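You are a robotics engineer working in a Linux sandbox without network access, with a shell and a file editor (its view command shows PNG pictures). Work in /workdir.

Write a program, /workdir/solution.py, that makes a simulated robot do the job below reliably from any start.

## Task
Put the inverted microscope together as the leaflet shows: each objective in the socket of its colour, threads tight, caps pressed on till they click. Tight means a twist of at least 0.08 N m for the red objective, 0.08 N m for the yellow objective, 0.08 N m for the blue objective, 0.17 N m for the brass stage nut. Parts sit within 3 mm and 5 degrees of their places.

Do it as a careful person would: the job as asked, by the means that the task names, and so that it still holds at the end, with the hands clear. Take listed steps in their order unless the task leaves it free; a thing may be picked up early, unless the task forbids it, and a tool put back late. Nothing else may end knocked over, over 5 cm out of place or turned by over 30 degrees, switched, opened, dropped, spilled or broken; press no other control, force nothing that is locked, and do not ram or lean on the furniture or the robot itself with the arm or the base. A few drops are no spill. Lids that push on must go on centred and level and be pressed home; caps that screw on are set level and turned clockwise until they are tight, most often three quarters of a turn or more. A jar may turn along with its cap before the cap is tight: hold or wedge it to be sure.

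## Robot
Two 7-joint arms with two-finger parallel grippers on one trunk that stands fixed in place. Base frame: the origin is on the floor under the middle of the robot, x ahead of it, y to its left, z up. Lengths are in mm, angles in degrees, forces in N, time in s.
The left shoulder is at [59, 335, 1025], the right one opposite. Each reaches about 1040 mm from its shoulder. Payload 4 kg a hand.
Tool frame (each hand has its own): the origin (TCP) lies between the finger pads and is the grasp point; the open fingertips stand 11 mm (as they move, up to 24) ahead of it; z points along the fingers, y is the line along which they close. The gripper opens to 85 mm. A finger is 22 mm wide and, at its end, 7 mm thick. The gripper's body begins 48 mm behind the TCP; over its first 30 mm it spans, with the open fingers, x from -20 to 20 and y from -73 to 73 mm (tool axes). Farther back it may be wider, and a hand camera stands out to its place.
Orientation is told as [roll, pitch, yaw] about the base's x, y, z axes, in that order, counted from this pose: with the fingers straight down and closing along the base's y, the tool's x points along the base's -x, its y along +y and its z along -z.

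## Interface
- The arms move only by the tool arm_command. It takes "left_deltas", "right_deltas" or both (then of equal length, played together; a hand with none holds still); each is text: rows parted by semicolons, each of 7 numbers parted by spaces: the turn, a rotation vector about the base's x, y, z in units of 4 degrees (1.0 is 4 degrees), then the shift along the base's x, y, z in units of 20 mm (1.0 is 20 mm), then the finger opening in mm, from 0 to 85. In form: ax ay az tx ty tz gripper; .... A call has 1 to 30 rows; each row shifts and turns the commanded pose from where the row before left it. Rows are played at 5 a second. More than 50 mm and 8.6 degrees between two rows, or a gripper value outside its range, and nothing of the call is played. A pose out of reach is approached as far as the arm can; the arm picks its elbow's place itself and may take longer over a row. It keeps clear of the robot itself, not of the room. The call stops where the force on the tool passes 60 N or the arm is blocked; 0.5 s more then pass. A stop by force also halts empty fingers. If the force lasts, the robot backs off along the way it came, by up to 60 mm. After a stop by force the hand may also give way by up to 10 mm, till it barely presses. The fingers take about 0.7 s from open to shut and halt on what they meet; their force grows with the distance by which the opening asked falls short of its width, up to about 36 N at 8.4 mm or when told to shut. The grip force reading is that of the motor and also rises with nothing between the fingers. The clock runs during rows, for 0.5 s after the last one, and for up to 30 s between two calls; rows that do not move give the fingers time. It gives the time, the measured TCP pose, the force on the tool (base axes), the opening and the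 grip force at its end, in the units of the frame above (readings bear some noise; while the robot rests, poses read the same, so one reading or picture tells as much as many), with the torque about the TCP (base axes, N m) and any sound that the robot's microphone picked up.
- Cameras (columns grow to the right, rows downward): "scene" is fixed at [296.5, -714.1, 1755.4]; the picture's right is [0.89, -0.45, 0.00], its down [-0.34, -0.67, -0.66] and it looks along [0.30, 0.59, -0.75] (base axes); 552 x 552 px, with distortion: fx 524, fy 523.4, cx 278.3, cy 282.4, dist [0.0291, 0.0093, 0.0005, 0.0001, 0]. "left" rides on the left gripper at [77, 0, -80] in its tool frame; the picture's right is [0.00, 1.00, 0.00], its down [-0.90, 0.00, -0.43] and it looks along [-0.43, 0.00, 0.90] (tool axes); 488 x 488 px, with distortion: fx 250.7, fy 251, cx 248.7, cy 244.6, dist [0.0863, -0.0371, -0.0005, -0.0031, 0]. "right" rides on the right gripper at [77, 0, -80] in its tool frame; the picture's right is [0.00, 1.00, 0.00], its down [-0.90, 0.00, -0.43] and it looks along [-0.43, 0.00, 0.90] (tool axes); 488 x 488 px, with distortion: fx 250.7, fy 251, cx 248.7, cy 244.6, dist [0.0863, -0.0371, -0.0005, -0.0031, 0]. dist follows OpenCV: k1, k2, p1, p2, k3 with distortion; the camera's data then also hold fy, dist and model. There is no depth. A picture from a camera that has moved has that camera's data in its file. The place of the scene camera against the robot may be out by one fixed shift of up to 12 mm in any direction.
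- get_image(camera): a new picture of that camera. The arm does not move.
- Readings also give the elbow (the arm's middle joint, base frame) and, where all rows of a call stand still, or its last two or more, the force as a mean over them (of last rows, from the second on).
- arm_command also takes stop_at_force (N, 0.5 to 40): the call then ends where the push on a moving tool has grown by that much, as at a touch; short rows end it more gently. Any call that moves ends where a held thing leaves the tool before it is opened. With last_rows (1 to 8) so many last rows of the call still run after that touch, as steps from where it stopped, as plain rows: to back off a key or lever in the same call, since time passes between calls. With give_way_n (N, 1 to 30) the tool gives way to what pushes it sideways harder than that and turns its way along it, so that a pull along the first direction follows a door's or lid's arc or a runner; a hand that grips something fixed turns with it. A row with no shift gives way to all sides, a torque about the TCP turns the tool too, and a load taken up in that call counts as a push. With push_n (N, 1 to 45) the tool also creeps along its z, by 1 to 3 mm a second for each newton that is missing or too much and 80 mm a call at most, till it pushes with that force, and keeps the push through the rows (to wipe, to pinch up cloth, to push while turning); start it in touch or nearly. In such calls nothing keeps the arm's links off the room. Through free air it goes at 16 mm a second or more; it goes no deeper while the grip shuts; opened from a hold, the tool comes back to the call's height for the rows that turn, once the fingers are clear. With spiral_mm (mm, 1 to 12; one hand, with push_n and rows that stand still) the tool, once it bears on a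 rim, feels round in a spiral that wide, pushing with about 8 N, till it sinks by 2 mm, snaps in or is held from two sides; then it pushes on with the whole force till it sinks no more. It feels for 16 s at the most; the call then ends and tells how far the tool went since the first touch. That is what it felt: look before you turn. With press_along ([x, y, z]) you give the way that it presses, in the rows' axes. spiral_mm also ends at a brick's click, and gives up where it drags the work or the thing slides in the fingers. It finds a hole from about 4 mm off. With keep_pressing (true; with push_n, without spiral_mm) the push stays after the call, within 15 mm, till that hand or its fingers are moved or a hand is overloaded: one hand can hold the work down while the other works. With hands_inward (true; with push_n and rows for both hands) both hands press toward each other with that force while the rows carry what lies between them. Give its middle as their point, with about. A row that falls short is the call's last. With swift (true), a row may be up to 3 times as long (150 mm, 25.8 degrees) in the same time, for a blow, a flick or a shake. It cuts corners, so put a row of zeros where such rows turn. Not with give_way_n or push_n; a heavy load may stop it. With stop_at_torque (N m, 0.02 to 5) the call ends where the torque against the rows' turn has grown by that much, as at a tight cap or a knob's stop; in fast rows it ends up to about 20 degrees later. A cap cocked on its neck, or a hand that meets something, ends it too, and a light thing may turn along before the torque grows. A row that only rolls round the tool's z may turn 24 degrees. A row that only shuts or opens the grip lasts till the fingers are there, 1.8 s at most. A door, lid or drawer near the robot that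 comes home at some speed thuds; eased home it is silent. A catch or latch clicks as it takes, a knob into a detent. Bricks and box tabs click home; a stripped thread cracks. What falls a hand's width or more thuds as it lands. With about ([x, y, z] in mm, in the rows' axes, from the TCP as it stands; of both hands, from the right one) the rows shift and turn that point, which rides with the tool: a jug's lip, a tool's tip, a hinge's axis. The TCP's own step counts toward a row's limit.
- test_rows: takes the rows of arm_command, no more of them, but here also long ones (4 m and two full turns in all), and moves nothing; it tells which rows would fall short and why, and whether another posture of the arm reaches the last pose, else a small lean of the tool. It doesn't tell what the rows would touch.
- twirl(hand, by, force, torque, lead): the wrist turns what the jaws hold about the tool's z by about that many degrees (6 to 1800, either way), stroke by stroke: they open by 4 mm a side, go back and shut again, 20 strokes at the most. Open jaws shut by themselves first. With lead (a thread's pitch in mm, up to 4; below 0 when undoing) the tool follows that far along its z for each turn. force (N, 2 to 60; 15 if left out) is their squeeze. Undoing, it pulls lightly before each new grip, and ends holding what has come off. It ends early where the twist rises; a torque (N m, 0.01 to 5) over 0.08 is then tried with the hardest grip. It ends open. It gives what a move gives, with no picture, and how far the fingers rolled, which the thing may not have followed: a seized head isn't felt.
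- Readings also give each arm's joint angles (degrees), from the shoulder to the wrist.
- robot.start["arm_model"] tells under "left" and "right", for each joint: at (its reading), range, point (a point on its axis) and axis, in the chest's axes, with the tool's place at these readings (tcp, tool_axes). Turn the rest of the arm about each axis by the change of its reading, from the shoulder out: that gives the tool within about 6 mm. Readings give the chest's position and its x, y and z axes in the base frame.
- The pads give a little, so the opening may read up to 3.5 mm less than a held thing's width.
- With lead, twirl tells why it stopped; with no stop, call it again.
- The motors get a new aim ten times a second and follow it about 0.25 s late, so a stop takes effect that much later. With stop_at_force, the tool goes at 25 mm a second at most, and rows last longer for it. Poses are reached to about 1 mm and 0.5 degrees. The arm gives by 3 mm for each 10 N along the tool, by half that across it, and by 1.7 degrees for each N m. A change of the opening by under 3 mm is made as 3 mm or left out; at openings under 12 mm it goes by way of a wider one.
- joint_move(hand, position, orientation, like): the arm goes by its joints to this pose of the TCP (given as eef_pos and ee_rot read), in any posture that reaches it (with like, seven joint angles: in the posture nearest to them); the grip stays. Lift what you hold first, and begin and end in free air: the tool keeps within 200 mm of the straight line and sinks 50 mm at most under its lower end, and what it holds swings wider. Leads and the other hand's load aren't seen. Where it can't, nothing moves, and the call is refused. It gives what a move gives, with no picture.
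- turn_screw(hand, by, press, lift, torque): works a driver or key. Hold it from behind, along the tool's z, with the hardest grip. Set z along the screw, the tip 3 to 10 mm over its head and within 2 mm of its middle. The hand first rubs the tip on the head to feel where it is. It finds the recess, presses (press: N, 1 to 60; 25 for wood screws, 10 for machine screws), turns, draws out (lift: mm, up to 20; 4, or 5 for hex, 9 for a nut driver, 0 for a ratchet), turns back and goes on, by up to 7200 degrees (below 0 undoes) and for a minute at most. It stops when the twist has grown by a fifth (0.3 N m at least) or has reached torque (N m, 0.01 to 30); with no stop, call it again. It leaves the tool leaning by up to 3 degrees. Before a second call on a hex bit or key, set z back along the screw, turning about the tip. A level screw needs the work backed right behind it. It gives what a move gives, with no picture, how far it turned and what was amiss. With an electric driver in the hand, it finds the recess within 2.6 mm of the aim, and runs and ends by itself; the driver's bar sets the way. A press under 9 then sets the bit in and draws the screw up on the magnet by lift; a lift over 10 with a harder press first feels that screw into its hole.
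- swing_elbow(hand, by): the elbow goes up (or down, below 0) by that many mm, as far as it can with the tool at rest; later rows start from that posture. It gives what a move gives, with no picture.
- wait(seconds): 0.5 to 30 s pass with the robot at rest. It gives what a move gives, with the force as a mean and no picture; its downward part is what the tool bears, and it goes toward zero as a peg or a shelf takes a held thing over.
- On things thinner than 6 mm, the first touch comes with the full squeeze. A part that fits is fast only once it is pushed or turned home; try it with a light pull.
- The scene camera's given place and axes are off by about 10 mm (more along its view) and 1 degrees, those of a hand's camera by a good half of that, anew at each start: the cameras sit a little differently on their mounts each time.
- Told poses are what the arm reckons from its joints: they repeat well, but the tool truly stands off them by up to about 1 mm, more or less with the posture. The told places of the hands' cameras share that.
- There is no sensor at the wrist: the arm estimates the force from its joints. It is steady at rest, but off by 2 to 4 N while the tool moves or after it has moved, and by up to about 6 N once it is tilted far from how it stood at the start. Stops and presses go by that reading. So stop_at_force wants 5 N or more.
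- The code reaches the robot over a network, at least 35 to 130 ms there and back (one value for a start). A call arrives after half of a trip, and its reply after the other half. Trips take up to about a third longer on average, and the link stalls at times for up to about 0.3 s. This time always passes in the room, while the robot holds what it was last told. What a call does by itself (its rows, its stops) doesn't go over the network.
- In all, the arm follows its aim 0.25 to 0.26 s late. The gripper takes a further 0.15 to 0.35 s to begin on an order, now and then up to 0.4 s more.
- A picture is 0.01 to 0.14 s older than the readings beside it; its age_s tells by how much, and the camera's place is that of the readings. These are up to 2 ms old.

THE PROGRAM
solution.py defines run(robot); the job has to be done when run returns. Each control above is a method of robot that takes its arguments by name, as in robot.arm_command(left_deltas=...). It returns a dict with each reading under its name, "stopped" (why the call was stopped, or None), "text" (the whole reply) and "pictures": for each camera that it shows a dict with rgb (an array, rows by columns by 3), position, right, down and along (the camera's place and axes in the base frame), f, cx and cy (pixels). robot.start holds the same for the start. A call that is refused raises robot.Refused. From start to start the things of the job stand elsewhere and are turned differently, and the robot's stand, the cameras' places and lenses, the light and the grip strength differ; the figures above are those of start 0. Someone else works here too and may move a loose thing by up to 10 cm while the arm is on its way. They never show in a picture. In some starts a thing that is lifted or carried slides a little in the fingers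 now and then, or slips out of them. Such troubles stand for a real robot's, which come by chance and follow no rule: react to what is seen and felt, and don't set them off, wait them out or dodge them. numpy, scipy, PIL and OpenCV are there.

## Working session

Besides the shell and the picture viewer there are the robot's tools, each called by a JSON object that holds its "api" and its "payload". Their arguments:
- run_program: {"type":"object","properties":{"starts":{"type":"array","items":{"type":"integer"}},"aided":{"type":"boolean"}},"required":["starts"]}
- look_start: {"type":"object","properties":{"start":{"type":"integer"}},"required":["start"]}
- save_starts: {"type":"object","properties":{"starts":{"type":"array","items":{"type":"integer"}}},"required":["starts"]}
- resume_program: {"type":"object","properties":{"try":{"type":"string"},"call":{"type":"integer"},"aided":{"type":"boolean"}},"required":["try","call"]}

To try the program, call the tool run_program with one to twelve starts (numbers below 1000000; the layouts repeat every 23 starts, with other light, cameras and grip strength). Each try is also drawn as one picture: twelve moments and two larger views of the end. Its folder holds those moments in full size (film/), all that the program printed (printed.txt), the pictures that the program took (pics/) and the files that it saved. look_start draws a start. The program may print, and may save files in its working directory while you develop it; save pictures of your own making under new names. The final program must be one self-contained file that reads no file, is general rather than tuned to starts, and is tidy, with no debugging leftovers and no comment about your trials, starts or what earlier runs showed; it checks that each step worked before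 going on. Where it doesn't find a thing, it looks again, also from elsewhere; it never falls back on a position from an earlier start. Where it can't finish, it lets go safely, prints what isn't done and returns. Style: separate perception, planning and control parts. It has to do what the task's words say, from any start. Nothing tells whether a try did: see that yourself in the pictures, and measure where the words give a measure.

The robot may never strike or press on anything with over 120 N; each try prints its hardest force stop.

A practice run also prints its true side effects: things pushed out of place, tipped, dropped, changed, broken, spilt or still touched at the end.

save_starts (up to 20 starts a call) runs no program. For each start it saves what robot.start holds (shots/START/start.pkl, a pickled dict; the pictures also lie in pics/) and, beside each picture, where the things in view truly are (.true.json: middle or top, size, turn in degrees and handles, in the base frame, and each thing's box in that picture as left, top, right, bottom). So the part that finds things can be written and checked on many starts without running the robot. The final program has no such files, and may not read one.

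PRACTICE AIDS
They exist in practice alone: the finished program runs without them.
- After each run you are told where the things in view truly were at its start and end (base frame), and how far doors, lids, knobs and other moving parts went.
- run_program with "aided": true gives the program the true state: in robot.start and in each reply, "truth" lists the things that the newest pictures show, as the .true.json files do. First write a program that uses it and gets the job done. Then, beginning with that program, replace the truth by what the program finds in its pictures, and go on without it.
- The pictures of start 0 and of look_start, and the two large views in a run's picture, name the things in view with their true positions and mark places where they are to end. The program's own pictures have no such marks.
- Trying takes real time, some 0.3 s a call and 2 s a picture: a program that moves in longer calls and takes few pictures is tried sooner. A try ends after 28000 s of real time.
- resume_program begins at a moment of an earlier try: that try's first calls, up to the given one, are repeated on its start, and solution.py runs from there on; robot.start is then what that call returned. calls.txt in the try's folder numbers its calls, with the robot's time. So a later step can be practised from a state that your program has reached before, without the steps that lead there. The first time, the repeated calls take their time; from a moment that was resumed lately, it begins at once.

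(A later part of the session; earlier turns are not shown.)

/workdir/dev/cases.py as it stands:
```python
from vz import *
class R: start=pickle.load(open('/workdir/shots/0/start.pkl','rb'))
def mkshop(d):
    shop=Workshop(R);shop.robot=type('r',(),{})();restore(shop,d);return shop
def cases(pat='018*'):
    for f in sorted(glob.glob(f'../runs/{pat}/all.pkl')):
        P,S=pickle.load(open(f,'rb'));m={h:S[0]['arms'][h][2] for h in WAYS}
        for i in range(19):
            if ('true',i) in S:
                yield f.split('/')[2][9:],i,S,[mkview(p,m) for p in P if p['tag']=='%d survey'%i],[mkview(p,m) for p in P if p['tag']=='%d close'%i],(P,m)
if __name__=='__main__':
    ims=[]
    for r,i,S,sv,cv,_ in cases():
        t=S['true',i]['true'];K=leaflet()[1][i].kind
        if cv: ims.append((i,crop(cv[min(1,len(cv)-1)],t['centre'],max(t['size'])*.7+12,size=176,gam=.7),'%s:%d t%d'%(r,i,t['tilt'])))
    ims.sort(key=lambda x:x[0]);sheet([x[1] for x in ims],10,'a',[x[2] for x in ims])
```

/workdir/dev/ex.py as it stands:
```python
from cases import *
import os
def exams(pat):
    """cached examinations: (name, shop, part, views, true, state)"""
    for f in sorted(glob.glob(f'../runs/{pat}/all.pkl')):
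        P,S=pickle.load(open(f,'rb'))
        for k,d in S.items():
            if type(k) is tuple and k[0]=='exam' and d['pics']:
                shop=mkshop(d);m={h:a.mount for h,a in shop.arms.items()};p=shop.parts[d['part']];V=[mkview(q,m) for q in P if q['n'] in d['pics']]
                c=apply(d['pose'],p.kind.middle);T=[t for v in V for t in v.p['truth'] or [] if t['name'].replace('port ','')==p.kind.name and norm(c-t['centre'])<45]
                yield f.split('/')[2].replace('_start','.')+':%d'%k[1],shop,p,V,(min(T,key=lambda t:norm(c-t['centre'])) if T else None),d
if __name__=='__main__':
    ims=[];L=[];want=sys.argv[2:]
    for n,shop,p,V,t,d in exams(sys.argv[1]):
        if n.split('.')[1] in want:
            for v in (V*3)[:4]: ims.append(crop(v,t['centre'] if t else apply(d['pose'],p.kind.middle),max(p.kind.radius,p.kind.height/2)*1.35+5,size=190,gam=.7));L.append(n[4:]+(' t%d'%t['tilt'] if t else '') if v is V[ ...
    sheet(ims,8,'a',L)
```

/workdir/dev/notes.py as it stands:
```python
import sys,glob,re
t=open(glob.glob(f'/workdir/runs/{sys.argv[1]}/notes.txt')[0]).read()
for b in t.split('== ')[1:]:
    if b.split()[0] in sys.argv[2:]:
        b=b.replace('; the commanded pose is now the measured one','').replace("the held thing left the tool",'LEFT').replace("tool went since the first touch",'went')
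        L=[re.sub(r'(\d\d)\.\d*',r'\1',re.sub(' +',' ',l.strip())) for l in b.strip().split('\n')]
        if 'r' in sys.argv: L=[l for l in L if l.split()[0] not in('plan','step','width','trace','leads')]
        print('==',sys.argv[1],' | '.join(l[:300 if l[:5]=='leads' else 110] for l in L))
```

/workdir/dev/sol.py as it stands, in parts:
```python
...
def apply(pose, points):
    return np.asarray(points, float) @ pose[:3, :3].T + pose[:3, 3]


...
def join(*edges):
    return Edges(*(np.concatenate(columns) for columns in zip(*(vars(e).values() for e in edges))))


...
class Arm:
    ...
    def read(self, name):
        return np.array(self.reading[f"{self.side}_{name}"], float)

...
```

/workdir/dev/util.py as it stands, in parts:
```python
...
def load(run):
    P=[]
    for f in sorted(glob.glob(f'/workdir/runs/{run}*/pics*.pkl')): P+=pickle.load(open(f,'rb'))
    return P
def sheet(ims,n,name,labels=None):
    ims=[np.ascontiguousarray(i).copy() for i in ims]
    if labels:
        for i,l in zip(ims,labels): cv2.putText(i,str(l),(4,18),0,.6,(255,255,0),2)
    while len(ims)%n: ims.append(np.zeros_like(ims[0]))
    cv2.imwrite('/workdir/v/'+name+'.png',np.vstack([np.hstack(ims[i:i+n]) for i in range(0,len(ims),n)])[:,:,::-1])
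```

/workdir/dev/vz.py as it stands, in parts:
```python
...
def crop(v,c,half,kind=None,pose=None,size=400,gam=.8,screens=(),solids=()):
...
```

{"api": "run_program", "payload": {"starts": [4,5,9,12,14,18,19], "aided": true}}

```text
start 4: the program ran to its end; ended at 2602 s after 742 calls; force stops 0; side effects: none; picture: runs/021_start4/film.png
truly, at the start (base frame, mm): stage plate middle [615.0, 359.0, 925.0], turned -95.0 degrees; blue dish ring middle [604.0, 593.0, 908.0], turned -45.0 degrees; pink culture dish middle [713.0, 502.0, 906.0], turned -103.0 degrees; binocular head middle [557.0, -54.0, 941.0], turned -87.0 degrees; eyepiece middle [677.0, -135.0, 926.0], turned -45.0 degrees; eyepiece middle [690.0, -205.0, 926.0], turned -98.0 degrees; lamp pillar middle [704.0, -27.0, 994.0], turned -77.0 degrees; condenser middle [784.0, -116.0, 928.0], turned -70.0 degrees; green filter middle [619.0, -298.0, 906.0], turned -53.0 degrees; red objective middle [484.0, 373.0, 923.0], turned -80.0 degrees; yellow objective middle [492.0, 324.0, 927.0], turned -80.0 degrees; blue objective middle [475.0, 422.0, 931.0], turned -80.0 degrees; black socket stopper middle [501.0, 275.0, 916.0], turned -80.0 degrees; brass stage nut middle [482.0, 599.0, 908.0], turned -108.0 degrees; brass stage nut middle [479.0, 533.0, 908.0], turned -76.0 degrees; grey eyecup middle [561.0, -221.0, 908.0], turned -69.0 degrees
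truly, at the end (base frame, mm): stage plate middle [677.0, 159.0, 1039.0], turned -84.0 degrees; blue dish ring middle [677.0, 159.0, 1039.0], turned -85.0 degrees; eyepiece middle [690.0, -205.0, 926.0], turned -98.0 degrees; lamp pillar middle [704.0, -27.0, 994.0], turned -77.0 degrees; condenser middle [784.0, -116.0, 928.0], turned -70.0 degrees; green filter middle [619.0, -298.0, 906.0], turned -53.0 degrees; red objective middle [642.0, 189.0, 989.0], turned -46.0 degrees; blue objective middle [648.0, 123.0, 997.0], turned -76.0 degrees; black socket stopper middle [612.0, 153.0, 982.0], turned -80.0 degrees; brass stage nut middle [671.0, 229.0, 1044.0], turned -118.0 degrees; brass stage nut middle [685.0, 90.0, 1044.0], turned -81.0 degrees; grey eyecup middle [561.0, -221.0, 908.0], turned -69.0 degrees; grey eyecup middle [545.0, -329.0, 908.0], turned -83.0 degrees; red port cap middle [633.0, -199.0, 907.0], turned -97.0 degrees; lamp house middle [793.0, -242.0, 923.0], turned -53.0 degrees; lens holder middle [488.0, 348.0, 905.0], turned -80.0 degrees
binocular head: it slipped out of the fingers
binocular head: it is nowhere to be seen
binocular head: it is nowhere to be seen
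binocular head: it is nowhere to be seen
binocular head: it is nowhere to be seen
binocular head: it is nowhere to be seen
Giving up: the binocular head could not be put in its place
Not done: binocular head, eyepiece, eyepiece, red cap, grey eyecup, grey eyecup, lamp pillar, condenser, green filter, lamp house

start 5: the program ran to its end; ended at 1623 s after 478 calls; force stops 0; side effects: none; picture: runs/021_start5/film.png
truly, at the start (base frame, mm): stage plate middle [596.0, 350.0, 925.0], turned -84.0 degrees; blue dish ring middle [683.0, 567.0, 908.0], turned -71.0 degrees; pink culture dish middle [707.0, 388.0, 906.0], turned -66.0 degrees; binocular head middle [585.0, -47.0, 941.0], turned -89.0 degrees; eyepiece middle [692.0, -200.0, 926.0], turned -77.0 degrees; eyepiece middle [637.0, -212.0, 926.0], turned -65.0 degrees; lamp pillar middle [729.0, -21.0, 994.0], turned -74.0 degrees; condenser middle [714.0, -123.0, 928.0], turned -99.0 degrees; green filter middle [676.0, -318.0, 906.0], turned -100.0 degrees; red objective middle [486.0, 357.0, 923.0], turned -85.0 degrees; yellow objective middle [490.0, 307.0, 927.0], turned -85.0 degrees; blue objective middle [481.0, 406.0, 931.0], turned -85.0 degrees; black socket stopper middle [494.0, 257.0, 916.0], turned -85.0 degrees; brass stage nut middle [461.0, 572.0, 908.0], turned -89.0 degrees; brass stage nut middle [585.0, 571.0, 908.0], turned -77.0 degrees; grey eyecup middle [575.0, -220.0, 908.0], turned -79.0 degrees
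truly, at the end (base frame, mm): stage plate middle [633.0, 340.0, 927.0], turned 111.0 degrees; blue dish ring middle [683.0, 567.0, 908.0], turned -71.0 degrees; pink culture dish middle [707.0, 388.0, 906.0], turned -66.0 degrees; binocular head middle [585.0, -47.0, 941.0], turned -89.0 degrees; eyepiece middle [692.0, -200.0, 926.0], turned -77.0 degrees; eyepiece middle [637.0, -212.0, 926.0], turned -65.0 degrees; lamp pillar middle [729.0, -21.0, 994.0], turned -74.0 degrees; condenser middle [714.0, -123.0, 928.0], turned -99.0 degrees; green filter middle [676.0, -318.0, 906.0], turned -100.0 degrees; red objective middle [640.0, 191.0, 989.0], turned -43.0 degrees; yellow objective middle [677.0, 163.0, 993.0], turned -79.0 degrees; blue objective middle [648.0, 126.0, 997.0], turned -83.0 degrees; black socket stopper middle [612.0, 155.0, 982.0], turned -75.0 degrees; brass stage nut middle [461.0, 572.0, 908.0], turned -89.0 degrees; brass stage nut middle [585.0, 571.0, 908.0], turned -77.0 degrees; grey eyecup middle [575.0, -220.0, 908.0], turned -79.0 degrees
stage plate: the left arm was stopped: stopped in row 18 (left hand): the held thing left the tool; the commanded pose is now the measured one
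stage plate: no hand can take it from where it lies
stage plate: it is nowhere to be seen
stage plate: no hand can take it from where it lies
stage plate: no hand can take it from where it lies
stage plate: no hand can take it from where it lies
Giving up: the stage plate could not be put in its place
Not done: stage plate, brass stage nut, brass stage nut, blue dish ring, pink culture dish, binocular head, eyepiece, eyepiece, red cap, grey eyecup, grey eyecup, lamp pillar, condenser, green filter, lamp house

start 9: the program ran to its end; ended at 3500 s after 1080 calls; force stops 0; side effects: none; picture: runs/021_start9/film.png
truly, at the start (base frame, mm): stage plate middle [665.0, 333.0, 925.0], turned -77.0 degrees; blue dish ring middle [718.0, 524.0, 908.0], turned -106.0 degrees; pink culture dish middle [800.0, 386.0, 906.0], turned -104.0 degrees; binocular head middle [623.0, -84.0, 941.0], turned -94.0 degrees; eyepiece middle [642.0, -199.0, 926.0], turned -83.0 degrees; eyepiece middle [650.0, -261.0, 926.0], turned -91.0 degrees; lamp pillar middle [821.0, -92.0, 994.0], turned -75.0 degrees; condenser middle [715.0, -200.0, 928.0], turned -88.0 degrees; green filter middle [625.0, -314.0, 906.0], turned -78.0 degrees; red objective middle [542.0, 358.0, 923.0], turned -85.0 degrees; yellow objective middle [547.0, 308.0, 927.0], turned -85.0 degrees; blue objective middle [538.0, 408.0, 931.0], turned -85.0 degrees; black socket stopper middle [551.0, 258.0, 916.0], turned -85.0 degrees; brass stage nut middle [542.0, 484.0, 908.0], turned -94.0 degrees; brass stage nut middle [646.0, 545.0, 908.0], turned -75.0 degrees; grey eyecup middle [570.0, -245.0, 908.0], turned -75.0 degrees
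truly, at the end (base frame, mm): stage plate middle [719.0, 122.0, 1039.0], turned 92.0 degrees; blue dish ring middle [720.0, 122.0, 1039.0], turned -136.0 degrees; pink culture dish middle [860.0, 422.0, 906.0], turned -97.0 degrees; binocular head middle [623.0, -84.0, 941.0], turned -94.0 degrees; eyepiece middle [642.0, -199.0, 926.0], turned -83.0 degrees; eyepiece middle [650.0, -261.0, 926.0], turned -91.0 degrees; lamp pillar middle [821.0, -92.0, 994.0], turned -75.0 degrees; condenser middle [715.0, -200.0, 928.0], turned -88.0 degrees; green filter middle [625.0, -314.0, 906.0], turned -78.0 degrees; yellow objective middle [719.0, 122.0, 993.0], turned -63.0 degrees; black socket stopper middle [653.0, 119.0, 982.0], turned -85.0 degrees; brass stage nut middle [722.0, 52.0, 1044.0], turned -101.0 degrees; brass stage nut middle [716.0, 192.0, 1044.0], turned -78.0 degrees; grey eyecup middle [570.0, -245.0, 908.0], turned -75.0 degrees; grey eyecup middle [568.0, -357.0, 908.0], turned -119.0 degrees; red port cap middle [545.0, -190.0, 907.0], turned -104.0 degrees
yellow objective: the left arm was stopped: stopped in row 5 (left hand): the held thing left the tool; the commanded pose is now the measured one
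stage plate: the left arm was stopped: stopped in row 22 (left hand): the held thing left the tool; the commanded pose is now the measured one
stage plate: the left arm was stopped: stopped in row 30 (left hand): the held thing left the tool; the commanded pose is now the measured one
pink culture dish: it is nowhere to be seen
pink culture dish: it is nowhere to be seen
pink culture dish: it is nowhere to be seen
pink culture dish: it is nowhere to be seen
pink culture dish: it is nowhere to be seen
pink culture dish: it is nowhere to be seen
Giving up: the pink culture dish could not be put in its place
Not done: pink culture dish, binocular head, eyepiece, eyepiece, red cap, grey eyecup, grey eyecup, lamp pillar, condenser, green filter, lamp house

start 12: the program ran to its end; ended at 2368 s after 826 calls; force stops 0; side effects: none; picture: runs/021_start12/film.png
truly, at the start (base frame, mm): stage plate middle [581.0, 435.0, 925.0], turned -77.0 degrees; blue dish ring middle [677.0, 629.0, 908.0], turned -84.0 degrees; pink culture dish middle [681.0, 515.0, 906.0], turned -63.0 degrees; binocular head middle [589.0, 18.0, 941.0], turned -82.0 degrees; eyepiece middle [692.0, -114.0, 926.0], turned -102.0 degrees; eyepiece middle [614.0, -173.0, 926.0], turned -76.0 degrees; lamp pillar middle [726.0, 4.0, 994.0], turned -82.0 degrees; condenser middle [771.0, -141.0, 928.0], turned -106.0 degrees; green filter middle [630.0, -272.0, 906.0], turned -66.0 degrees; red objective middle [462.0, 405.0, 923.0], turned -73.0 degrees; yellow objective middle [476.0, 357.0, 927.0], turned -73.0 degrees; blue objective middle [447.0, 452.0, 931.0], turned -73.0 degrees; black socket stopper middle [491.0, 309.0, 916.0], turned -73.0 degrees;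 brass stage nut middle [557.0, 586.0, 908.0], turned -109.0 degrees; brass stage nut middle [493.0, 617.0, 908.0], turned -67.0 degrees; grey eyecup middle [549.0, -198.0, 908.0], turned -79.0 degrees
truly, at the end (base frame, mm): stage plate middle [666.0, 194.0, 1039.0], turned -82.0 degrees; blue dish ring middle [666.0, 195.0, 1039.0], turned -115.0 degrees; pink culture dish middle [666.0, 194.0, 1049.0], turned -84.0 degrees; binocular head middle [512.0, 173.0, 1037.0], turned -82.0 degrees; eyepiece middle [473.0, 199.0, 1071.0], turned -82.0 degrees; eyepiece middle [481.0, 138.0, 1071.0], turned -70.0 degrees; lamp pillar middle [709.0, 201.0, 1054.0], turned -82.0 degrees; condenser middle [664.0, 195.0, 1133.0], turned -97.0 degrees; red objective middle [629.0, 223.0, 989.0], turned -46.0 degrees; blue objective middle [638.0, 158.0, 997.0], turned -71.0 degrees; black socket stopper middle [601.0, 186.0, 982.0], turned -75.0 degrees; brass stage nut middle [656.0, 264.0, 1044.0], turned -131.0 degrees; brass stage nut middle [676.0, 126.0, 1044.0], turned -75.0 degrees; grey eyecup middle [455.0, 196.0, 1092.0], turned -90.0 degrees; grey eyecup middle [464.0, 135.0, 1092.0], turned -69.0 degrees; red port cap middle [538.0, 177.0, 1056.0], turned -118.0 degrees
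black socket stopper: the fingers did not close on it
binocular head: the right arm was stopped: stopped in row 17 (right hand): the held thing left the tool; the commanded pose is now the measured one
binocular head: it is nowhere to be seen
The microscope is assembled.

start 14: the program ran to its end; ended at 1564 s after 574 calls; force stops 0; side effects: none; picture: runs/021_start14/film.png
truly, at the start (base frame, mm): stage plate middle [714.0, -115.0, 925.0], turned -123.0 degrees; blue dish ring middle [888.0, -28.0, 908.0], turned -128.0 degrees; pink culture dish middle [817.0, -170.0, 906.0], turned -123.0 degrees; binocular head middle [393.0, -386.0, 941.0], turned -115.0 degrees; eyepiece middle [357.0, -506.0, 926.0], turned -132.0 degrees; eyepiece middle [322.0, -552.0, 926.0], turned -142.0 degrees; lamp pillar middle [583.0, -546.0, 994.0], turned -93.0 degrees; condenser middle [437.0, -585.0, 928.0], turned -99.0 degrees; green filter middle [321.0, -688.0, 906.0], turned -115.0 degrees; red objective middle [613.0, -59.0, 923.0], turned -134.0 degrees; yellow objective middle [578.0, -95.0, 927.0], turned -134.0 degrees; blue objective middle [648.0, -24.0, 931.0], turned -134.0 degrees; black socket stopper middle [543.0, -131.0, 916.0], turned -134.0 degrees; brass stage nut middle [662.0, 46.0, 908.0], turned -150.0 degrees; brass stage nut middle [703.0, 25.0, 908.0], turned -125.0 degrees; grey eyecup middle [285.0, -600.0, 908.0], turned -103.0 degrees
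truly, at the end (base frame, mm): stage plate middle [618.0, -328.0, 1039.0], turned -126.0 degrees; blue dish ring middle [618.0, -327.0, 1039.0], turned -139.0 degrees; pink culture dish middle [619.0, -328.0, 1049.0], turned -122.0 degrees; binocular head middle [492.0, -236.0, 1037.0], turned -126.0 degrees; eyepiece middle [445.0, -240.0, 1071.0], turned -92.0 degrees; eyepiece middle [481.0, -190.0, 1071.0], turned -122.0 degrees; lamp pillar middle [652.0, -354.0, 1054.0], turned -127.0 degrees; condenser middle [616.0, -327.0, 1133.0], turned -79.0 degrees; red objective middle [611.0, -282.0, 989.0], turned -108.0 degrees; yellow objective middle [618.0, -328.0, 993.0], turned -140.0 degrees; blue objective middle [571.0, -335.0, 997.0], turned 176.0 degrees; black socket stopper middle [565.0, -289.0, 982.0], turned -175.0 degrees; brass stage nut middle [576.0, -384.0, 1044.0], turned -167.0 degrees; brass stage nut middle [659.0, -272.0, 1044.0], turned -143.0 degrees; grey eyecup middle [467.0, -180.0, 1092.0], turned -57.0 degrees; grey eyecup middle [431.0, -230.0, 1092.0], turned 156.0 degrees
The microscope is assembled.

start 18: the program ran to its end; ended at 2034 s after 765 calls; force stops 0; side effects: none; picture: runs/021_start18/film.png
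truly, at the start (base frame, mm): stage plate middle [604.0, 345.0, 925.0], turned -85.0 degrees; blue dish ring middle [679.0, 514.0, 908.0], turned -82.0 degrees; pink culture dish middle [724.0, 367.0, 906.0], turned -67.0 degrees; binocular head middle [527.0, -14.0, 941.0], turned -85.0 degrees; eyepiece middle [607.0, -172.0, 926.0], turned -95.0 degrees; eyepiece middle [602.0, -103.0, 926.0], turned -117.0 degrees; lamp pillar middle [747.0, -51.0, 994.0], turned -66.0 degrees; condenser middle [669.0, -170.0, 928.0], turned -84.0 degrees; green filter middle [593.0, -289.0, 906.0], turned -83.0 degrees; red objective middle [498.0, 425.0, 923.0], turned -87.0 degrees; yellow objective middle [501.0, 375.0, 927.0], turned -87.0 degrees; blue objective middle [495.0, 475.0, 931.0], turned -87.0 degrees; black socket stopper middle [504.0, 325.0, 916.0], turned -87.0 degrees; brass stage nut middle [489.0, 576.0, 908.0], turned -120.0 degrees; brass stage nut middle [565.0, 549.0, 908.0], turned -84.0 degrees; grey eyecup middle [516.0, -221.0, 908.0], turned -99.0 degrees
truly, at the end (base frame, mm): stage plate middle [675.0, 144.0, 1039.0], turned -87.0 degrees; blue dish ring middle [676.0, 144.0, 1039.0], turned -107.0 degrees; pink culture dish middle [676.0, 143.0, 1049.0], turned -82.0 degrees; binocular head middle [520.0, 135.0, 1037.0], turned -86.0 degrees; eyepiece middle [483.0, 164.0, 1071.0], turned -76.0 degrees; eyepiece middle [487.0, 103.0, 1071.0], turned -94.0 degrees; lamp pillar middle [719.0, 147.0, 1054.0], turned -86.0 degrees; condenser middle [674.0, 144.0, 1133.0], turned -74.0 degrees; black socket stopper middle [610.0, 140.0, 982.0], turned -107.0 degrees; brass stage nut middle [672.0, 214.0, 1044.0], turned -136.0 degrees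; brass stage nut middle [680.0, 75.0, 1044.0], turned -90.0 degrees; grey eyecup middle [466.0, 163.0, 1092.0], turned -78.0 degrees; grey eyecup middle [470.0, 101.0, 1092.0], turned -48.0 degrees; red port cap middle [547.0, 137.0, 1056.0], turned -66.0 degrees; lamp house middle [673.0, 144.0, 1181.0], turned -63.0 degrees; lens holder middle [500.0, 400.0, 905.0], turned -87.0 degrees
stage plate: the left arm was stopped: stopped in row 20 (left hand): the held thing left the tool; the commanded pose is now the measured one
stage plate: the left arm was stopped: stopped in row 5 (left hand): the held thing left the tool; the commanded pose is now the measured one
lamp house: the left arm was stopped: stopped in row 5 (left hand): the held thing left the tool; the commanded pose is now the measured one
The microscope is assembled.

start 19: the program ran to its end; ended at 2010 s after 756 calls; force stops 0; side effects: none; picture: runs/021_start19/film.png
truly, at the start (base frame, mm): stage plate middle [609.0, 355.0, 925.0], turned -81.0 degrees; blue dish ring middle [708.0, 577.0, 908.0], turned -91.0 degrees; pink culture dish middle [720.0, 450.0, 906.0], turned -96.0 degrees; binocular head middle [649.0, -17.0, 941.0], turned -120.0 degrees; eyepiece middle [532.0, -103.0, 926.0], turned -84.0 degrees; eyepiece middle [615.0, -147.0, 926.0], turned -100.0 degrees; lamp pillar middle [819.0, -30.0, 994.0], turned -54.0 degrees; condenser middle [695.0, -163.0, 928.0], turned -89.0 degrees; green filter middle [706.0, -262.0, 906.0], turned -80.0 degrees; red objective middle [480.0, 428.0, 923.0], turned -84.0 degrees; yellow objective middle [485.0, 378.0, 927.0], turned -84.0 degrees; blue objective middle [475.0, 477.0, 931.0], turned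 -84.0 degrees; black socket stopper middle [490.0, 328.0, 916.0], turned -84.0 degrees; brass stage nut middle [592.0, 507.0, 908.0], turned -64.0 degrees; brass stage nut middle [599.0, 591.0, 908.0], turned -66.0 degrees; grey eyecup middle [597.0, -250.0, 908.0], turned -98.0 degrees
truly, at the end (base frame, mm): stage plate middle [681.0, 153.0, 1039.0], turned -86.0 degrees; blue dish ring middle [681.0, 153.0, 1039.0], turned -120.0 degrees; pink culture dish middle [680.0, 153.0, 1049.0], turned -116.0 degrees; binocular head middle [525.0, 141.0, 1037.0], turned -86.0 degrees; lamp pillar middle [724.0, 156.0, 1054.0], turned -86.0 degrees; condenser middle [679.0, 152.0, 1133.0], turned -71.0 degrees; green filter middle [679.0, 152.0, 1164.0], turned -60.0 degrees; red objective middle [645.0, 183.0, 989.0], turned -48.0 degrees; black socket stopper middle [615.0, 148.0, 982.0], turned -84.0 degrees; brass stage nut middle [686.0, 83.0, 1044.0], turned -67.0 degrees; brass stage nut middle [676.0, 222.0, 1044.0], turned -75.0 degrees; red port cap middle [552.0, 143.0, 1056.0], turned -60.0 degrees; lamp house middle [679.0, 152.0, 1181.0], turned -75.0 degrees; lens holder middle [482.0, 403.0, 905.0], turned -85.0 degrees; stage rest middle [609.0, 355.0, 907.0], turned -81.0 degrees
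yellow objective: the left arm was stopped: stopped in row 5 (left hand): the held thing left the tool; the commanded pose is now the measured one
The microscope is assembled.
```

```bash
cd /workdir/dev; python notes.py 021_start4 9; python notes.py 021_start5 4; python notes.py 021_start9 4 8 | cut -c1-5000; tail -qn1 ../runs/021*/notes.txt
```

```text
== 021_start4 9 binocular head call 375 t 1090 | step at call 375 | plan left 15 -57 -54 0 8.40 5.30 | close look 0.74 [571 -53 899] [ 3.45 -0.64] | width 29 44 | back out it slipped out of the fingers | trace binocular head 413 | leads (0.16, [450, 19, 967]) (0.24, [625, -93, 925]) (0.16, [533, 536, 948]) (0.13, [488, 406, 952]) (0.16, [794, 204, 928]) (0.25, [404, 452, 967]) (0.12, [537, 145, 996]) | examined binocular head 5 0.19 [381 453 948 ] 90 | TRUE tilt 90 err [-214 548 2. ] | exam 424 | examined binocular head 5 0.24 [612 -85 925] 64 | TRUE tilt 90 err [ 9.8 -8.6 -16] | exam 435 | examined binocular head 5 0.14 [437 -43 925] 64 | TRUE tilt 90 err [-157 56 -16] | exam 446 | examined binocular head 5 0.24 [783 215 928 ] 90 | TRUE tilt 90 err [179 339 -3.1] | exam 457 | step at call 457 | trace binocular head 484 | leads (0.18, [454, 21, 948]) (0.17, [726, 274, 950]) (0.15, [493, 461, 948]) (0.25, [417, 27, 948]) (0.15, [534, 83, 951]) (0.17, [733, 159, 1060]) (0.13, [537, 145, 996]) | examined binocular head 5 0.17 [418 17 925] 64 | TRUE tilt 90 err [-177 122 -16] | exam 494 | examined binocular head 5 0.17 [424 -34 925] 64 | TRUE tilt 90 err [-171 59 -16] | exam 505 | examined binocular head 5 0.22 [794 145 925] 64 | TRUE tilt 90 err [195 228 -16] | exam 518 | examined binocular head 5 0.22 [759 239 952] 90 | TRUE tilt 90 err [129 382 6.7] | exam 529 | step at call 529 | trace binocular head 556 | leads (0.16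, [453, 37, 967]) (0.2, [605, -114, 925]) (0.25, [626, -94, 925]) (0.19, [773, 432, 967]) (0.26, [412, 498, 967]) (0.16, [564, 543, 948]) (0.13, [537, 145, 996]) | examined binocular head 5 0.17 [386 490 925] 64 | TRUE tilt 90 err [-208 596 -16] | exam 567 | examined binocular head 5 0.24 [611 -85 925] 64 | TRUE tilt 90 err [ 9.8 -6.6 -16] | exam 578 | examined binocular head 5 0.27 [798 439 948 ] 90 | TRUE tilt 90 err [166 497 2. ] | exam 589 | examined binocular head 5 0.14 [438 -32 925] 64 | TRUE tilt 90 err [-157 65 -16] | exam 600 | step at call 600 | trace binocular head 626 | leads (0.19, [439, 2.0, 925]) (0.16, [548, 516, 948]) (0.25, [627, -91, 925]) (0.28, [438, 117, 937]) (0.16, [781, 211, 952]) (0.12, [470, 358, 931]) (0.14, [537, 145, 996]) | examined binocular head 5 0.16 [414 57 925] 64 | TRUE tilt 90 err [-180 160 -16] | exam 636 | examined binocular head 5 0.22 [612 -84 925] 64 | TRUE tilt 90 err [ 10 -6.8 -16] | exam 647 | examined binocular head 5 0.19 [420 -44 925] 64 | TRUE tilt 90 err [-175 60 -16] | exam 658 | examined binocular head 5 0.22 [771 227 928 ] 90 | TRUE tilt 90 err [159 359 -3.1] | exam 671 | step at call 671 | trace binocular head 698 | leads (0.16, [456, 9.0, 967]) (0.15, [718, 268, 966]) (0.21, [415, 108, 948]) (0.18, [496, 507, 948]) (0.18, [788, 173, 925]) (0.19, [786, 411, 948]) (0.12, [537, 145, 996]) | examined binocular head 5 0.20 [421 33 925] 64 | TRUE tilt 90 err [-174 138 -16] | exam 708 | examined binocular head 5 0.26 [800 433 948 ] 90 | TRUE tilt 90 err [166 491 2. ] | exam 719 | examined binocular head 5 0.21 [772 198 925] 64 | TRUE tilt 90 err [173 316 -16] | exam 730 | examined binocular head 5 0.16 [529 423 948 ] 90 | TRUE tilt 90 err [-102 566 2. ] | exam 741 | step at call 741 | END t 2602 real 8689 cpu 4423 MB 512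 calls 742 pics 223
== 021_start5 4 stage plate call 199 t 539 | step at call 199 | plan left 10 -83 -83 0 7.42 6.71 | close look 0.98 [596 350 914] [0.54 0.41] | width 10 29 | ! 207 {'stopped in row 18 (left hand)': 'LEFT'} | back out the left arm was stopped: stopped in row 18 (left hand): LEFT | trace stage plate 237 | leads (0.14, [704, 279, 921]) (0.13, [627, 407, 995]) (0.17, [824, 148, 1069]) (0.14, [829, 391, 983]) (0.05, [829, 234, 999]) (0.15, [589, 418, 926]) (0.12, [677, 164, 1028]) | examined stage plate 5 0.11 [845 116 955 ] 90 | TRUE tilt 162 err [ 215 -213 28 ] | exam 248 | examined stage plate 5 0.13 [629 364 921 ] 180 | TRUE tilt 162 err [ -3.8 24 -16] | exam 259 | examined stage plate 5 0.71 [631 344 938] 162 | TRUE tilt 162 err [-0.6 1. 1.4] | exam 270 | step at call 270 | trace stage plate 297 | leads (0.11, [659, 321, 992]) (0.14, [609, 482, 955]) (0.12, [712, 268, 922]) (0.16, [856, 181, 1129]) (0.1, [768, 569, 988]) (-0.03, [763, 432, 992]) (0.11, [677, 164, 1028]) | examined stage plate 5 0.07 [ 921 160 1145] 135 | TRUE tilt 162 err [ 282 -182 210] | exam 308 | examined stage plate 5 0.21 [615 389 921 ] 180 | TRUE tilt 162 err [-17 49 -16] | exam 319 | examined stage plate 5 0.38 [645 304 923] 180 | TRUE tilt 162 err [ 12 -35 -14 ] | exam 330 | examined stage plate 5 0.14 [712 270 900 ] 0.00 | TRUE tilt 162 err [ 79 -69 -16] | exam 341 | step at call 341 | trace stage plate 368 | leads (0.12, [661, 416, 955]) (0.2, [686, 335, 995]) (0.14, [592, 421, 922]) (0.03, [788, 437, 992]) (0.1, [838, 253, 985]) (0.09, [749, 556, 960]) (0.1, [677, 164, 1028]) | examined stage plate 5 0.78 [631 344 939] 162 | TRUE tilt 162 err [-0.5 1.5 2.2] | exam 379 | step at call 379 | trace stage plate 406 | leads (0.22, [615, 390, 922]) (0.11, [657, 305, 994]) (0.17, [809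, 450, 980]) (0.23, [873, 319, 1056]) (0.04, [576, 637, 992]) (0.15, [864, 107, 1106]) (0.11, [677, 164, 1028]) | examined stage plate 5 0.11 [ 840 222 1016] 108 | TRUE tilt 162 err [ 205 -107 86] | exam 417 | examined stage plate 5 0.68 [631 344 937] 162 | TRUE tilt 162 err [-0.9 1.5 0.7] | exam 428 | step at call 428 | trace stage plate 455 | leads (0.15, [695, 299, 921]) (0.14, [648, 400, 992]) (0.11, [810, 532, 992]) (0.13, [610, 480, 955]) (0.09, [871, 256, 1029]) (0.16, [791, 75, 904]) (0.11, [677, 164, 1028]) | examined stage plate 5 0.21 [801 51 900 ] 0.00 | TRUE tilt 162 err [ 168 -288 -16] | exam 466 | examined stage plate 5 0.72 [631 344 938] 162 | TRUE tilt 162 err [-0.6 1.4 1.3] | exam 477 | step at call 477 | END t 1623 real 6403 cpu 2729 MB 461 calls 478 pics 159
== 021_start9 4 stage plate call 305 t 881 | step at call 305 | plan left 15 -76 -87 0 7.06 6.79 | close look 0.98 [665 334 914] [ 0.14 -0.65] | width 9.90 33 | ! 313 {'stopped in row 22 (left hand)': 'LEFT'} | back out the left arm was stopped: stopped in row 22 (left hand): LEFT | gone pink culture dish [798 389 900] | found pink culture dish 0.77 [859 423 900] | trace pink culture dish 343 | leads (0.36, [656, 392, 918]) (0.33, [611, 357, 918]) (0.36, [628, 470, 922]) (0.26, [630, 296, 913]) (0.31, [701, 331, 918]) (0.32, [508, 384, 924]) (0.13, [859, 424, 900]) (-0.35, [720, 123, 1043]) | examined pink culture dish 5 0.32 [653 411 926] 126 | TRUE tilt 0 err [-211 -12 16] | exam 354 | examined pink culture dish 5 0.41 [614 468 925] 109 | TRUE tilt 0 err [-242 40 17] | exam 365 | examined pink culture dish 5 0.32 [618 344 915] 180 | TRUE tilt 0 err [-241 -77 3.1] | exam 376 | examined pink culture dish 5 0.19 [518 385 913 ] 180 | TRUE tilt 0 err [-341 -36 0.5] | exam 387 | trace stage plate 387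 | leads (0.17, [660, 296, 922]) (0.11, [884, 175, 1021]) (0.12, [836, 8.0, 900]) (0.04, [761, -31, 955]) (0.02, [965, 330, 955]) (0.12, [908, 334, 1010]) (0.06, [720, 123, 1028]) | examined stage plate 5 0.82 [630 379 902] 0.00 | TRUE tilt 2 err [0.7 1.2 0.5] | exam 398 | step at call 398 | plan left 25 116 -87 0 42 6.79 | close look 0.82 [631 379 902] [0.81 0.49] | width 10 33 | ! 409 {'heard': 'thud', 'stopped in row 30 (left hand)': 'LEFT'} | back out the left arm was stopped: stopped in row 30 (left hand): LEFT | gone pink culture dish [614 468 925] | found pink culture dish 0.79 [859 423 900] | found stage plate 0.59 [629 320 914] | trace stage plate 430 | leads (-0.09, [890, 155, 955]) (0.12, [860, 23, 900]) (0.14, [877, 366, 992]) (0.09, [646, 385, 900]) (0.11, [714, -120, 900]) (0.12, [852, 409, 1051]) (0.58, [629, 320, 914]) (0.1, [720, 123, 1028]) | examined stage plate 5 0.81 [627 318 907] 3.00 | TRUE tilt 4 err [0.5 1.1 0. ] | exam 440 | trace pink culture dish 440 | leads (0.34, [502, 416, 923]) (0.29, [507, 387, 922]) (0.25, [581, 389, 913]) (0.43, [386, 358, 918]) (0.08, [650, 359, 934]) (0.31, [511, 418, 913]) (0.1, [859, 424, 900]) (-0.26, [720, 123, 1043]) | examined pink culture dish 5 -0.14 [416 325 921] 90 | TRUE tilt 0 err [-437 -97 15] | exam 452 | examined pink culture dish 5 0.18 [506 394 924 ] 114 | TRUE tilt 0 err [-348 -26 16] | exam 463 | examined pink culture dish 5 0.13 [591 382 913 ] 180 | TRUE tilt 0 err [-268 -39 0.5] | exam 474 | examined pink culture dish 5 0.14 [859 422 900 ] 0.00 | TRUE tilt 0 err [-0.3 0.2 0.5] | exam 485 | step at call 485 | plan left 15 -29 -87 0 8.25 6.79 | close look 0.95 [627 317 907] [-0.05 -0.83] | width 9.90 34 | in hand 0.18 0.73 [-1.2 0. 6.05] [0. 0.79 0. ] | insert -1.78 [-0.32 -0.34] | inspect 0.89 [ 0.24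 -0.56 0. ] | TRUTH [ 32 -0.9 139 ] tilt 0 yaw 92 err [ 1. 0.4 -0.2]
== 021_start9 8 pink culture dish call 693 t 2108 | found pink culture dish 0.75 [859 423 900] | trace pink culture dish 711 | leads (0.38, [519, 387, 922]) (0.39, [499, 411, 920]) (0.29, [517, 339, 928]) (0.36, [375, 228, 913]) (0.24, [526, 292, 928]) (0.13, [475, 322, 918]) (-0.01, [859, 424, 900]) (0.03, [721, 122, 1043]) | examined pink culture dish 5 0.20 [517 384 913 ] 180 | TRUE tilt 0 err [-342 -37 0.5] | exam 721 | examined pink culture dish 5 -0.19 [339 204 917] 90 | TRUE tilt 0 err [-525 -212 11] | exam 733 | examined pink culture dish 5 0.17 [528 336 913 ] 180 | TRUE tilt 0 err [-331 -85 0.5] | exam 744 | examined pink culture dish 5 0.16 [538 286 913 ] 180 | TRUE tilt 0 err [-321 -135 0.5] | exam 755 | step at call 755 | found pink culture dish 0.79 [859 423 900] | trace pink culture dish 773 | leads (0.31, [510, 384, 923]) (0.28, [512, 412, 916]) (0.31, [510, 374, 921]) (0.47, [376, 293, 913]) (0.29, [523, 337, 931]) (0.28, [503, 412, 921]) (0.04, [860, 424, 900]) (0.1, [721, 122, 1043]) | examined pink culture dish 5 -0.17 [412 285 917] 90 | TRUE tilt 0 err [-441 -137 11] | exam 785 | examined pink culture dish 5 0.18 [519 384 913 ] 180 | TRUE tilt 0 err [-340 -37 0.5] | exam 798 | examined pink culture dish 5 0.18 [528 336 913 ] 180 | TRUE tilt 0 err [-331 -85 0.5] | exam 809 | examined pink culture dish 5 0.18 [500 410 921] 114 | TRUE tilt 0 err [-353 -10 12] | exam 820 | step at call 820 | found pink culture dish 0.84 [859 423 900] | trace pink culture dish 838 | leads (0.32, [501, 416, 923]) (0.29, [508, 387, 925]) (0.31, [519, 341, 929]) (0.24, [477, 587, 915]) (0.4, [389, 241, 913]) (-0.26, [882, 455, 918]) (0.14, [859, 424, 900]) (-0.01, [721, 122, 1043]) | examined pink culture dish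 5 -0.17 [409 247 917] 90 | TRUE tilt 0 err [-450 -168 11] | exam 850 | examined pink culture dish 5 0.19 [502 409 924] 113 | TRUE tilt 0 err [-351 -11 16 ] | exam 861 | examined pink culture dish 5 0.18 [528 336 913 ] 180 | TRUE tilt 0 err [-331 -85 0.5] | exam 873 | examined pink culture dish 5 -0.06 [450 526 913 ] 180 | TRUE tilt 0 err [-409 104 0.5] | exam 884 | step at call 884 | found pink culture dish 0.77 [859 423 900] | trace pink culture dish 902 | leads (0.39, [519, 385, 919]) (0.38, [501, 413, 923]) (0.28, [479, 524, 915]) (0.36, [527, 349, 918]) (0.34, [377, 190, 921]) (0.27, [525, 295, 923]) (-0.03, [860, 423, 900]) (0.06, [721, 122, 1043]) | examined pink culture dish 5 0.21 [519 384 913 ] 180 | TRUE tilt 0 err [-341 -37 0.5] | exam 912 | examined pink culture dish 5 0.19 [512 418 913 ] 180 | TRUE tilt 0 err [-347 -3.2 0.5] | exam 923 | examined pink culture dish 5 0.19 [528 335 913 ] 180 | TRUE tilt 0 err [-331 -86 0.5] | exam 935 | examined pink culture dish 5 -0.10 [418 157 913 ] 180 | TRUE tilt 0 err [-441 -264 0.5] | exam 947 | step at call 947 | found pink culture dish 0.75 [859 423 900] | trace pink culture dish 964 | leads (0.36, [509, 384, 923]) (0.34, [510, 384, 924]) (0.46, [378, 318, 913]) (0.3, [512, 414, 917]) (0.28, [524, 387, 923]) (0.42, [462, 149, 922]) (0.03, [859, 424, 900]) (0.06, [721, 122, 1043]) | examined pink culture dish 5 -0.12 [426 291 913 ] 180 | TRUE tilt 0 err [-433 -130 0.5] | exam 976 | examined pink culture dish 5 0.02 [475 130 913 ] 180 | TRUE tilt 0 err [-384 -291 0.5] | exam 987 | examined pink culture dish 5 0.21 [518 384 913 ] 180 | TRUE tilt 0 err [-341 -37 0.5] | exam 998 | examined pink culture dish 5 0.18 [511 419 913 ] 180 | TRUE tilt 0 err [-348 -2.6 0.5] | exam 1010 | step at call 1010 | found pink culture dish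 0.82 [859 424 900] | trace pink culture dish 1028 | leads (0.34, [499, 415, 922]) (0.28, [507, 386, 925]) (0.31, [514, 344, 921]) (0.34, [390, 234, 918]) (0.2, [566, 292, 925]) (0.3, [517, 339, 927]) (0.1, [859, 424, 900]) (0.02, [721, 122, 1043]) | examined pink culture dish 5 0.19 [511 419 913 ] 180 | TRUE tilt 0 err [-348 -2.9 0.5] | exam 1038 | examined pink culture dish 5 -0.16 [427 239 917] 90 | TRUE tilt 0 err [-431 -176 11] | exam 1050 | examined pink culture dish 5 0.18 [529 336 913 ] 180 | TRUE tilt 0 err [-330 -85 0.5] | exam 1067 | examined pink culture dish 5 0.20 [518 385 913 ] 180 | TRUE tilt 0 err [-341 -36 0.5] | exam 1079 | step at call 1079 | END t 3499 real 6832 cpu 2156 MB 610 calls 1080 pics 328
   END t 2368.40 real 5934 cpu 1905 MB 444 calls 826 pics 201
   END t 1564.30 real 1716 cpu 112 MB 358 calls 574 pics 106
   END t 2034.20 real 4177 cpu 973 MB 464 calls 765 pics 169
   END t 2010.40 real 2555 cpu 384 MB 362 calls 756 pics 141
   END t 2602.30 real 8689 cpu 4423 MB 512 calls 742 pics 223
   END t 1623.20 real 6403 cpu 2729 MB 461 calls 478 pics 159
   END t 3499.70 real 6832 cpu 2156 MB 610 calls 1080 pics 328
```

View /workdir/runs/021_start4/film.png

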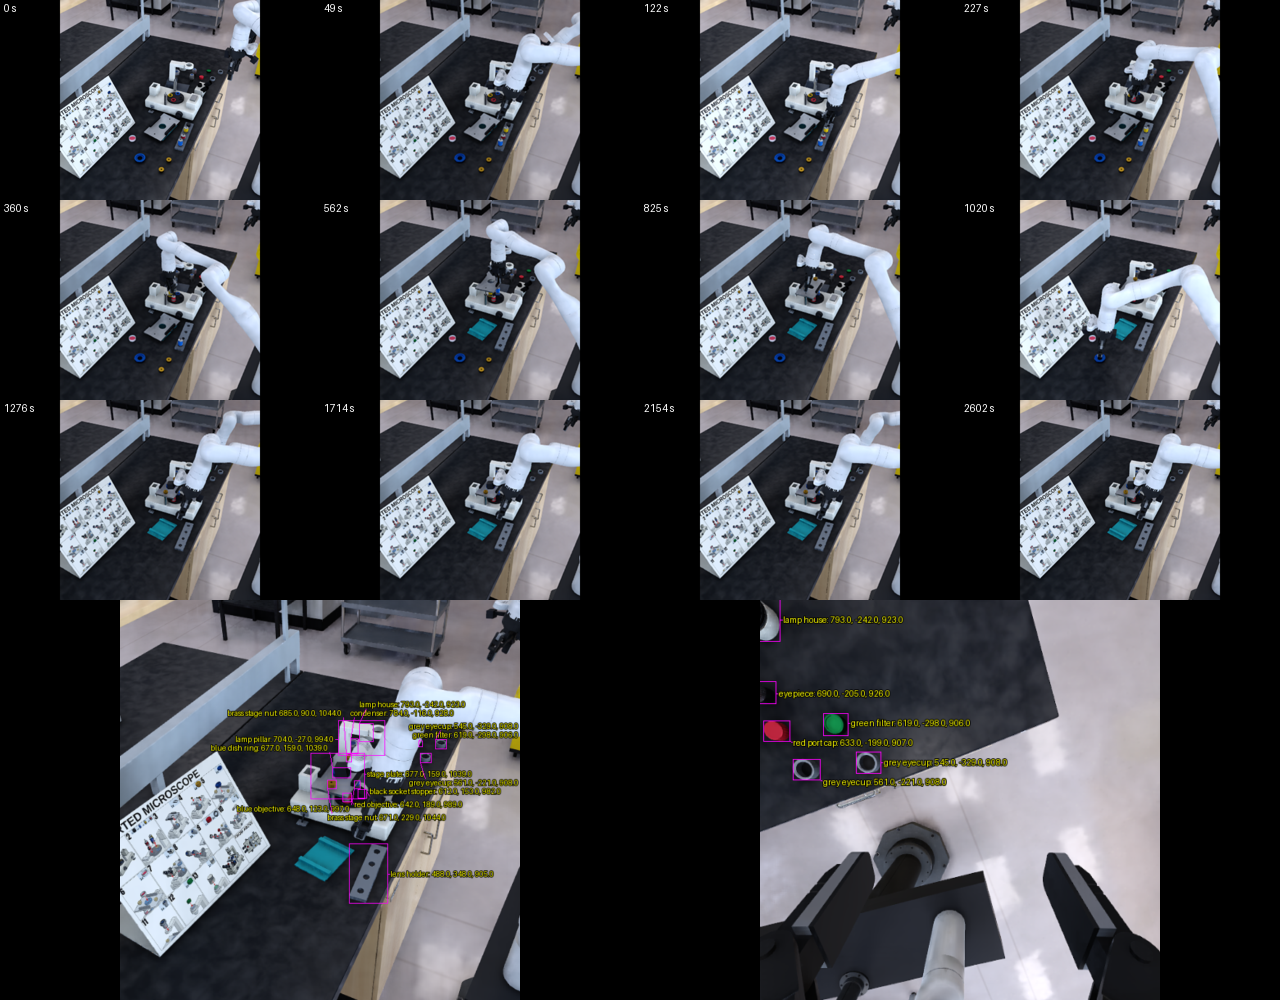

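```bash
cd /workdir/dev && python - <<'E'
import glob,re
for f in sorted(glob.glob('../runs/0[12][167]_*/notes.txt')):
    t=open(f).read();o=[]
    for b in t.split('== ')[1:]:
        i=b.split()[0];w=''
        for l in b.split('\n'):
            l=l.strip()
            if l.startswith('width'): w=l.split()[1][:2]
            if l.startswith('in hand'):
                v=[float(x) for x in re.findall(r'-?\d+\.?\d*',l)]
                if v[1]>max(.55,v[0]+.2): o.append('%s slide %s'%(i,v[2:5]))
            if l.startswith('back out'): o.append('%s(w%s) %s'%(i,w,re.sub(r'.*(row \d+).*',r'\1',l[9:])))
    if o: print(f[8:-10],' | '.join(o))
E
python - <<'E'
import json
print([ (t['name']) for t in json.load(open(__import__('glob').glob('/workdir/shots/4/pics/*scene.true.json')[0]))])
E
cat > e5.py <<'E'
from ex import *
ims=[];L=[]
for a in sys.argv[1:]:
  r,w=a.split(':')
  for n,shop,p,V,t,d in exams(r):
    if n.split(':')[1] in w.split(','):
        for v in (V*3)[:5]: ims.append(crop(v,t['centre'] if t else apply(d['pose'],p.kind.middle),max(p.kind.radius,p.kind.height/2)*1.2+10,size=330,gam=.6));L.append(n[4:]+(' t%d'%t['tilt'] if t else '') if v is V[0] else '')
sheet(ims,5,'a',L)
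E
python e5.py 021_start4:435 021_start5:270 021_start9:485
```

```text
016_start13 6(w0.)  the fingers did not close on it | 9 slide [0.0, -1.31, 0.0] | 14(w26)  it does not go in | 14(w34)  it does not click | 14(w34)  it is no longer where it was | 14(w34)  it is no longer where it was
016_start19 0 slide [0.0, -0.66, 0.0]
016_start4 2(w22) row 7
016_start6 0 slide [0.0, -0.59, -0.0]
016_start7 0(w22)  it does not click
017_start10 9 slide [-1.61, 0.0, 1.49] | 13(w24)  the fingers did not close on it
017_start12 4 slide [-0.13, 0.0, 0.43] | 9(w30) row 8 | 16(w49) row 6
017_start14 4 slide [-0.26, 0.0, 1.9] | 6(w)  it is no longer where it was | 11 slide [0.61, 0.0, -1.66] | 11(w30)  it is no longer where it was | 11(w30)  it is no longer where it was | 12(w30)  it met nothing where its seat should be | 12(w29)  it met nothing where its seat should be | 12(w29)  it met nothing where its seat should be | 13(w26)  it met nothing where its seat should be | 13(w26)  it met nothing where its seat should be | 13(w26)  it met nothing where its seat should be
017_start18 3 slide [0.47, 0.0, 0.11] | 4 slide [-1.23, 0.0, 1.11] | 5(w24)  it slipped in the fingers | 5(w24)  it slipped in the fingers | 5(w24)  it slipped in the fingers | 8 slide [0.16, 0.0, 0.44] | 9(w56) row 5 | 17 slide [-0.49, 0.0, 0.69]
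017_start5 4(w10) row 8 | 5(w24)  it slipped in the fingers | 5(w24)  it slipped in the fingers | 5(w24)  it slipped in the fingers | 6(w24)  it slipped in the fingers | 6(w0.)  the fingers did not close on it | 6(w24)  it slipped in the fingers
017_start7 5(w24)  it slipped in the fingers | 5(w24)  it slipped in the fingers | 5(w24)  it slipped in the fingers | 12 slide [-0.17, 0.0, -0.93] | 13(w24)  it slipped in the fingers
017_start8 1 slide [0.32, 0.0, 0.45] | 2 slide [0.24, 0.0, 0.36] | 5 slide [0.26, 0.0, 0.73] | 16 slide [0.29, 0.0, 1.02]
021_start12 0(w10)  the fingers did not close on it | 4 slide [-1.3, 0.0, 8.13] | 9(w29) row 17 | 9 slide [0.84, 0.0, 3.43]
021_start14 4 slide [0.2, 0.0, 1.22] | 8 slide [0.26, 0.0, 0.73] | 9 slide [-0.75, 0.0, 1.01]
021_start18 4(w9.) row 20 | 4(w9.) row 5 | 4 slide [-0.37, 0.0, 0.76] | 8 slide [0.09, 0.0, 0.99] | 11 slide [-0.59, 0.0, -0.08] | 18(w49) row 5
021_start19 2(w22) row 5 | 4 slide [-0.41, 0.0, 0.83] | 16 slide [0.21, 0.0, 5.32]
021_start4 1 slide [0.61, 0.0, 0.44] | 4 slide [-1.3, 0.0, 7.31] | 5 slide [0.68, 0.0, -0.42] | 9(w29)  it slipped out of the fingers
021_start5 4(w10) row 18
021_start9 2(w22) row 5 | 2 slide [0.65, 0.0, -1.94] | 4(w9.) row 22 | 4(w10) row 30 | 4 slide [-1.2, 0.0, 6.05]Traceback (most recent call last):
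  File "<stdin>", line 2, in <module>
TypeError: string indices must be integers, not 'str'
```

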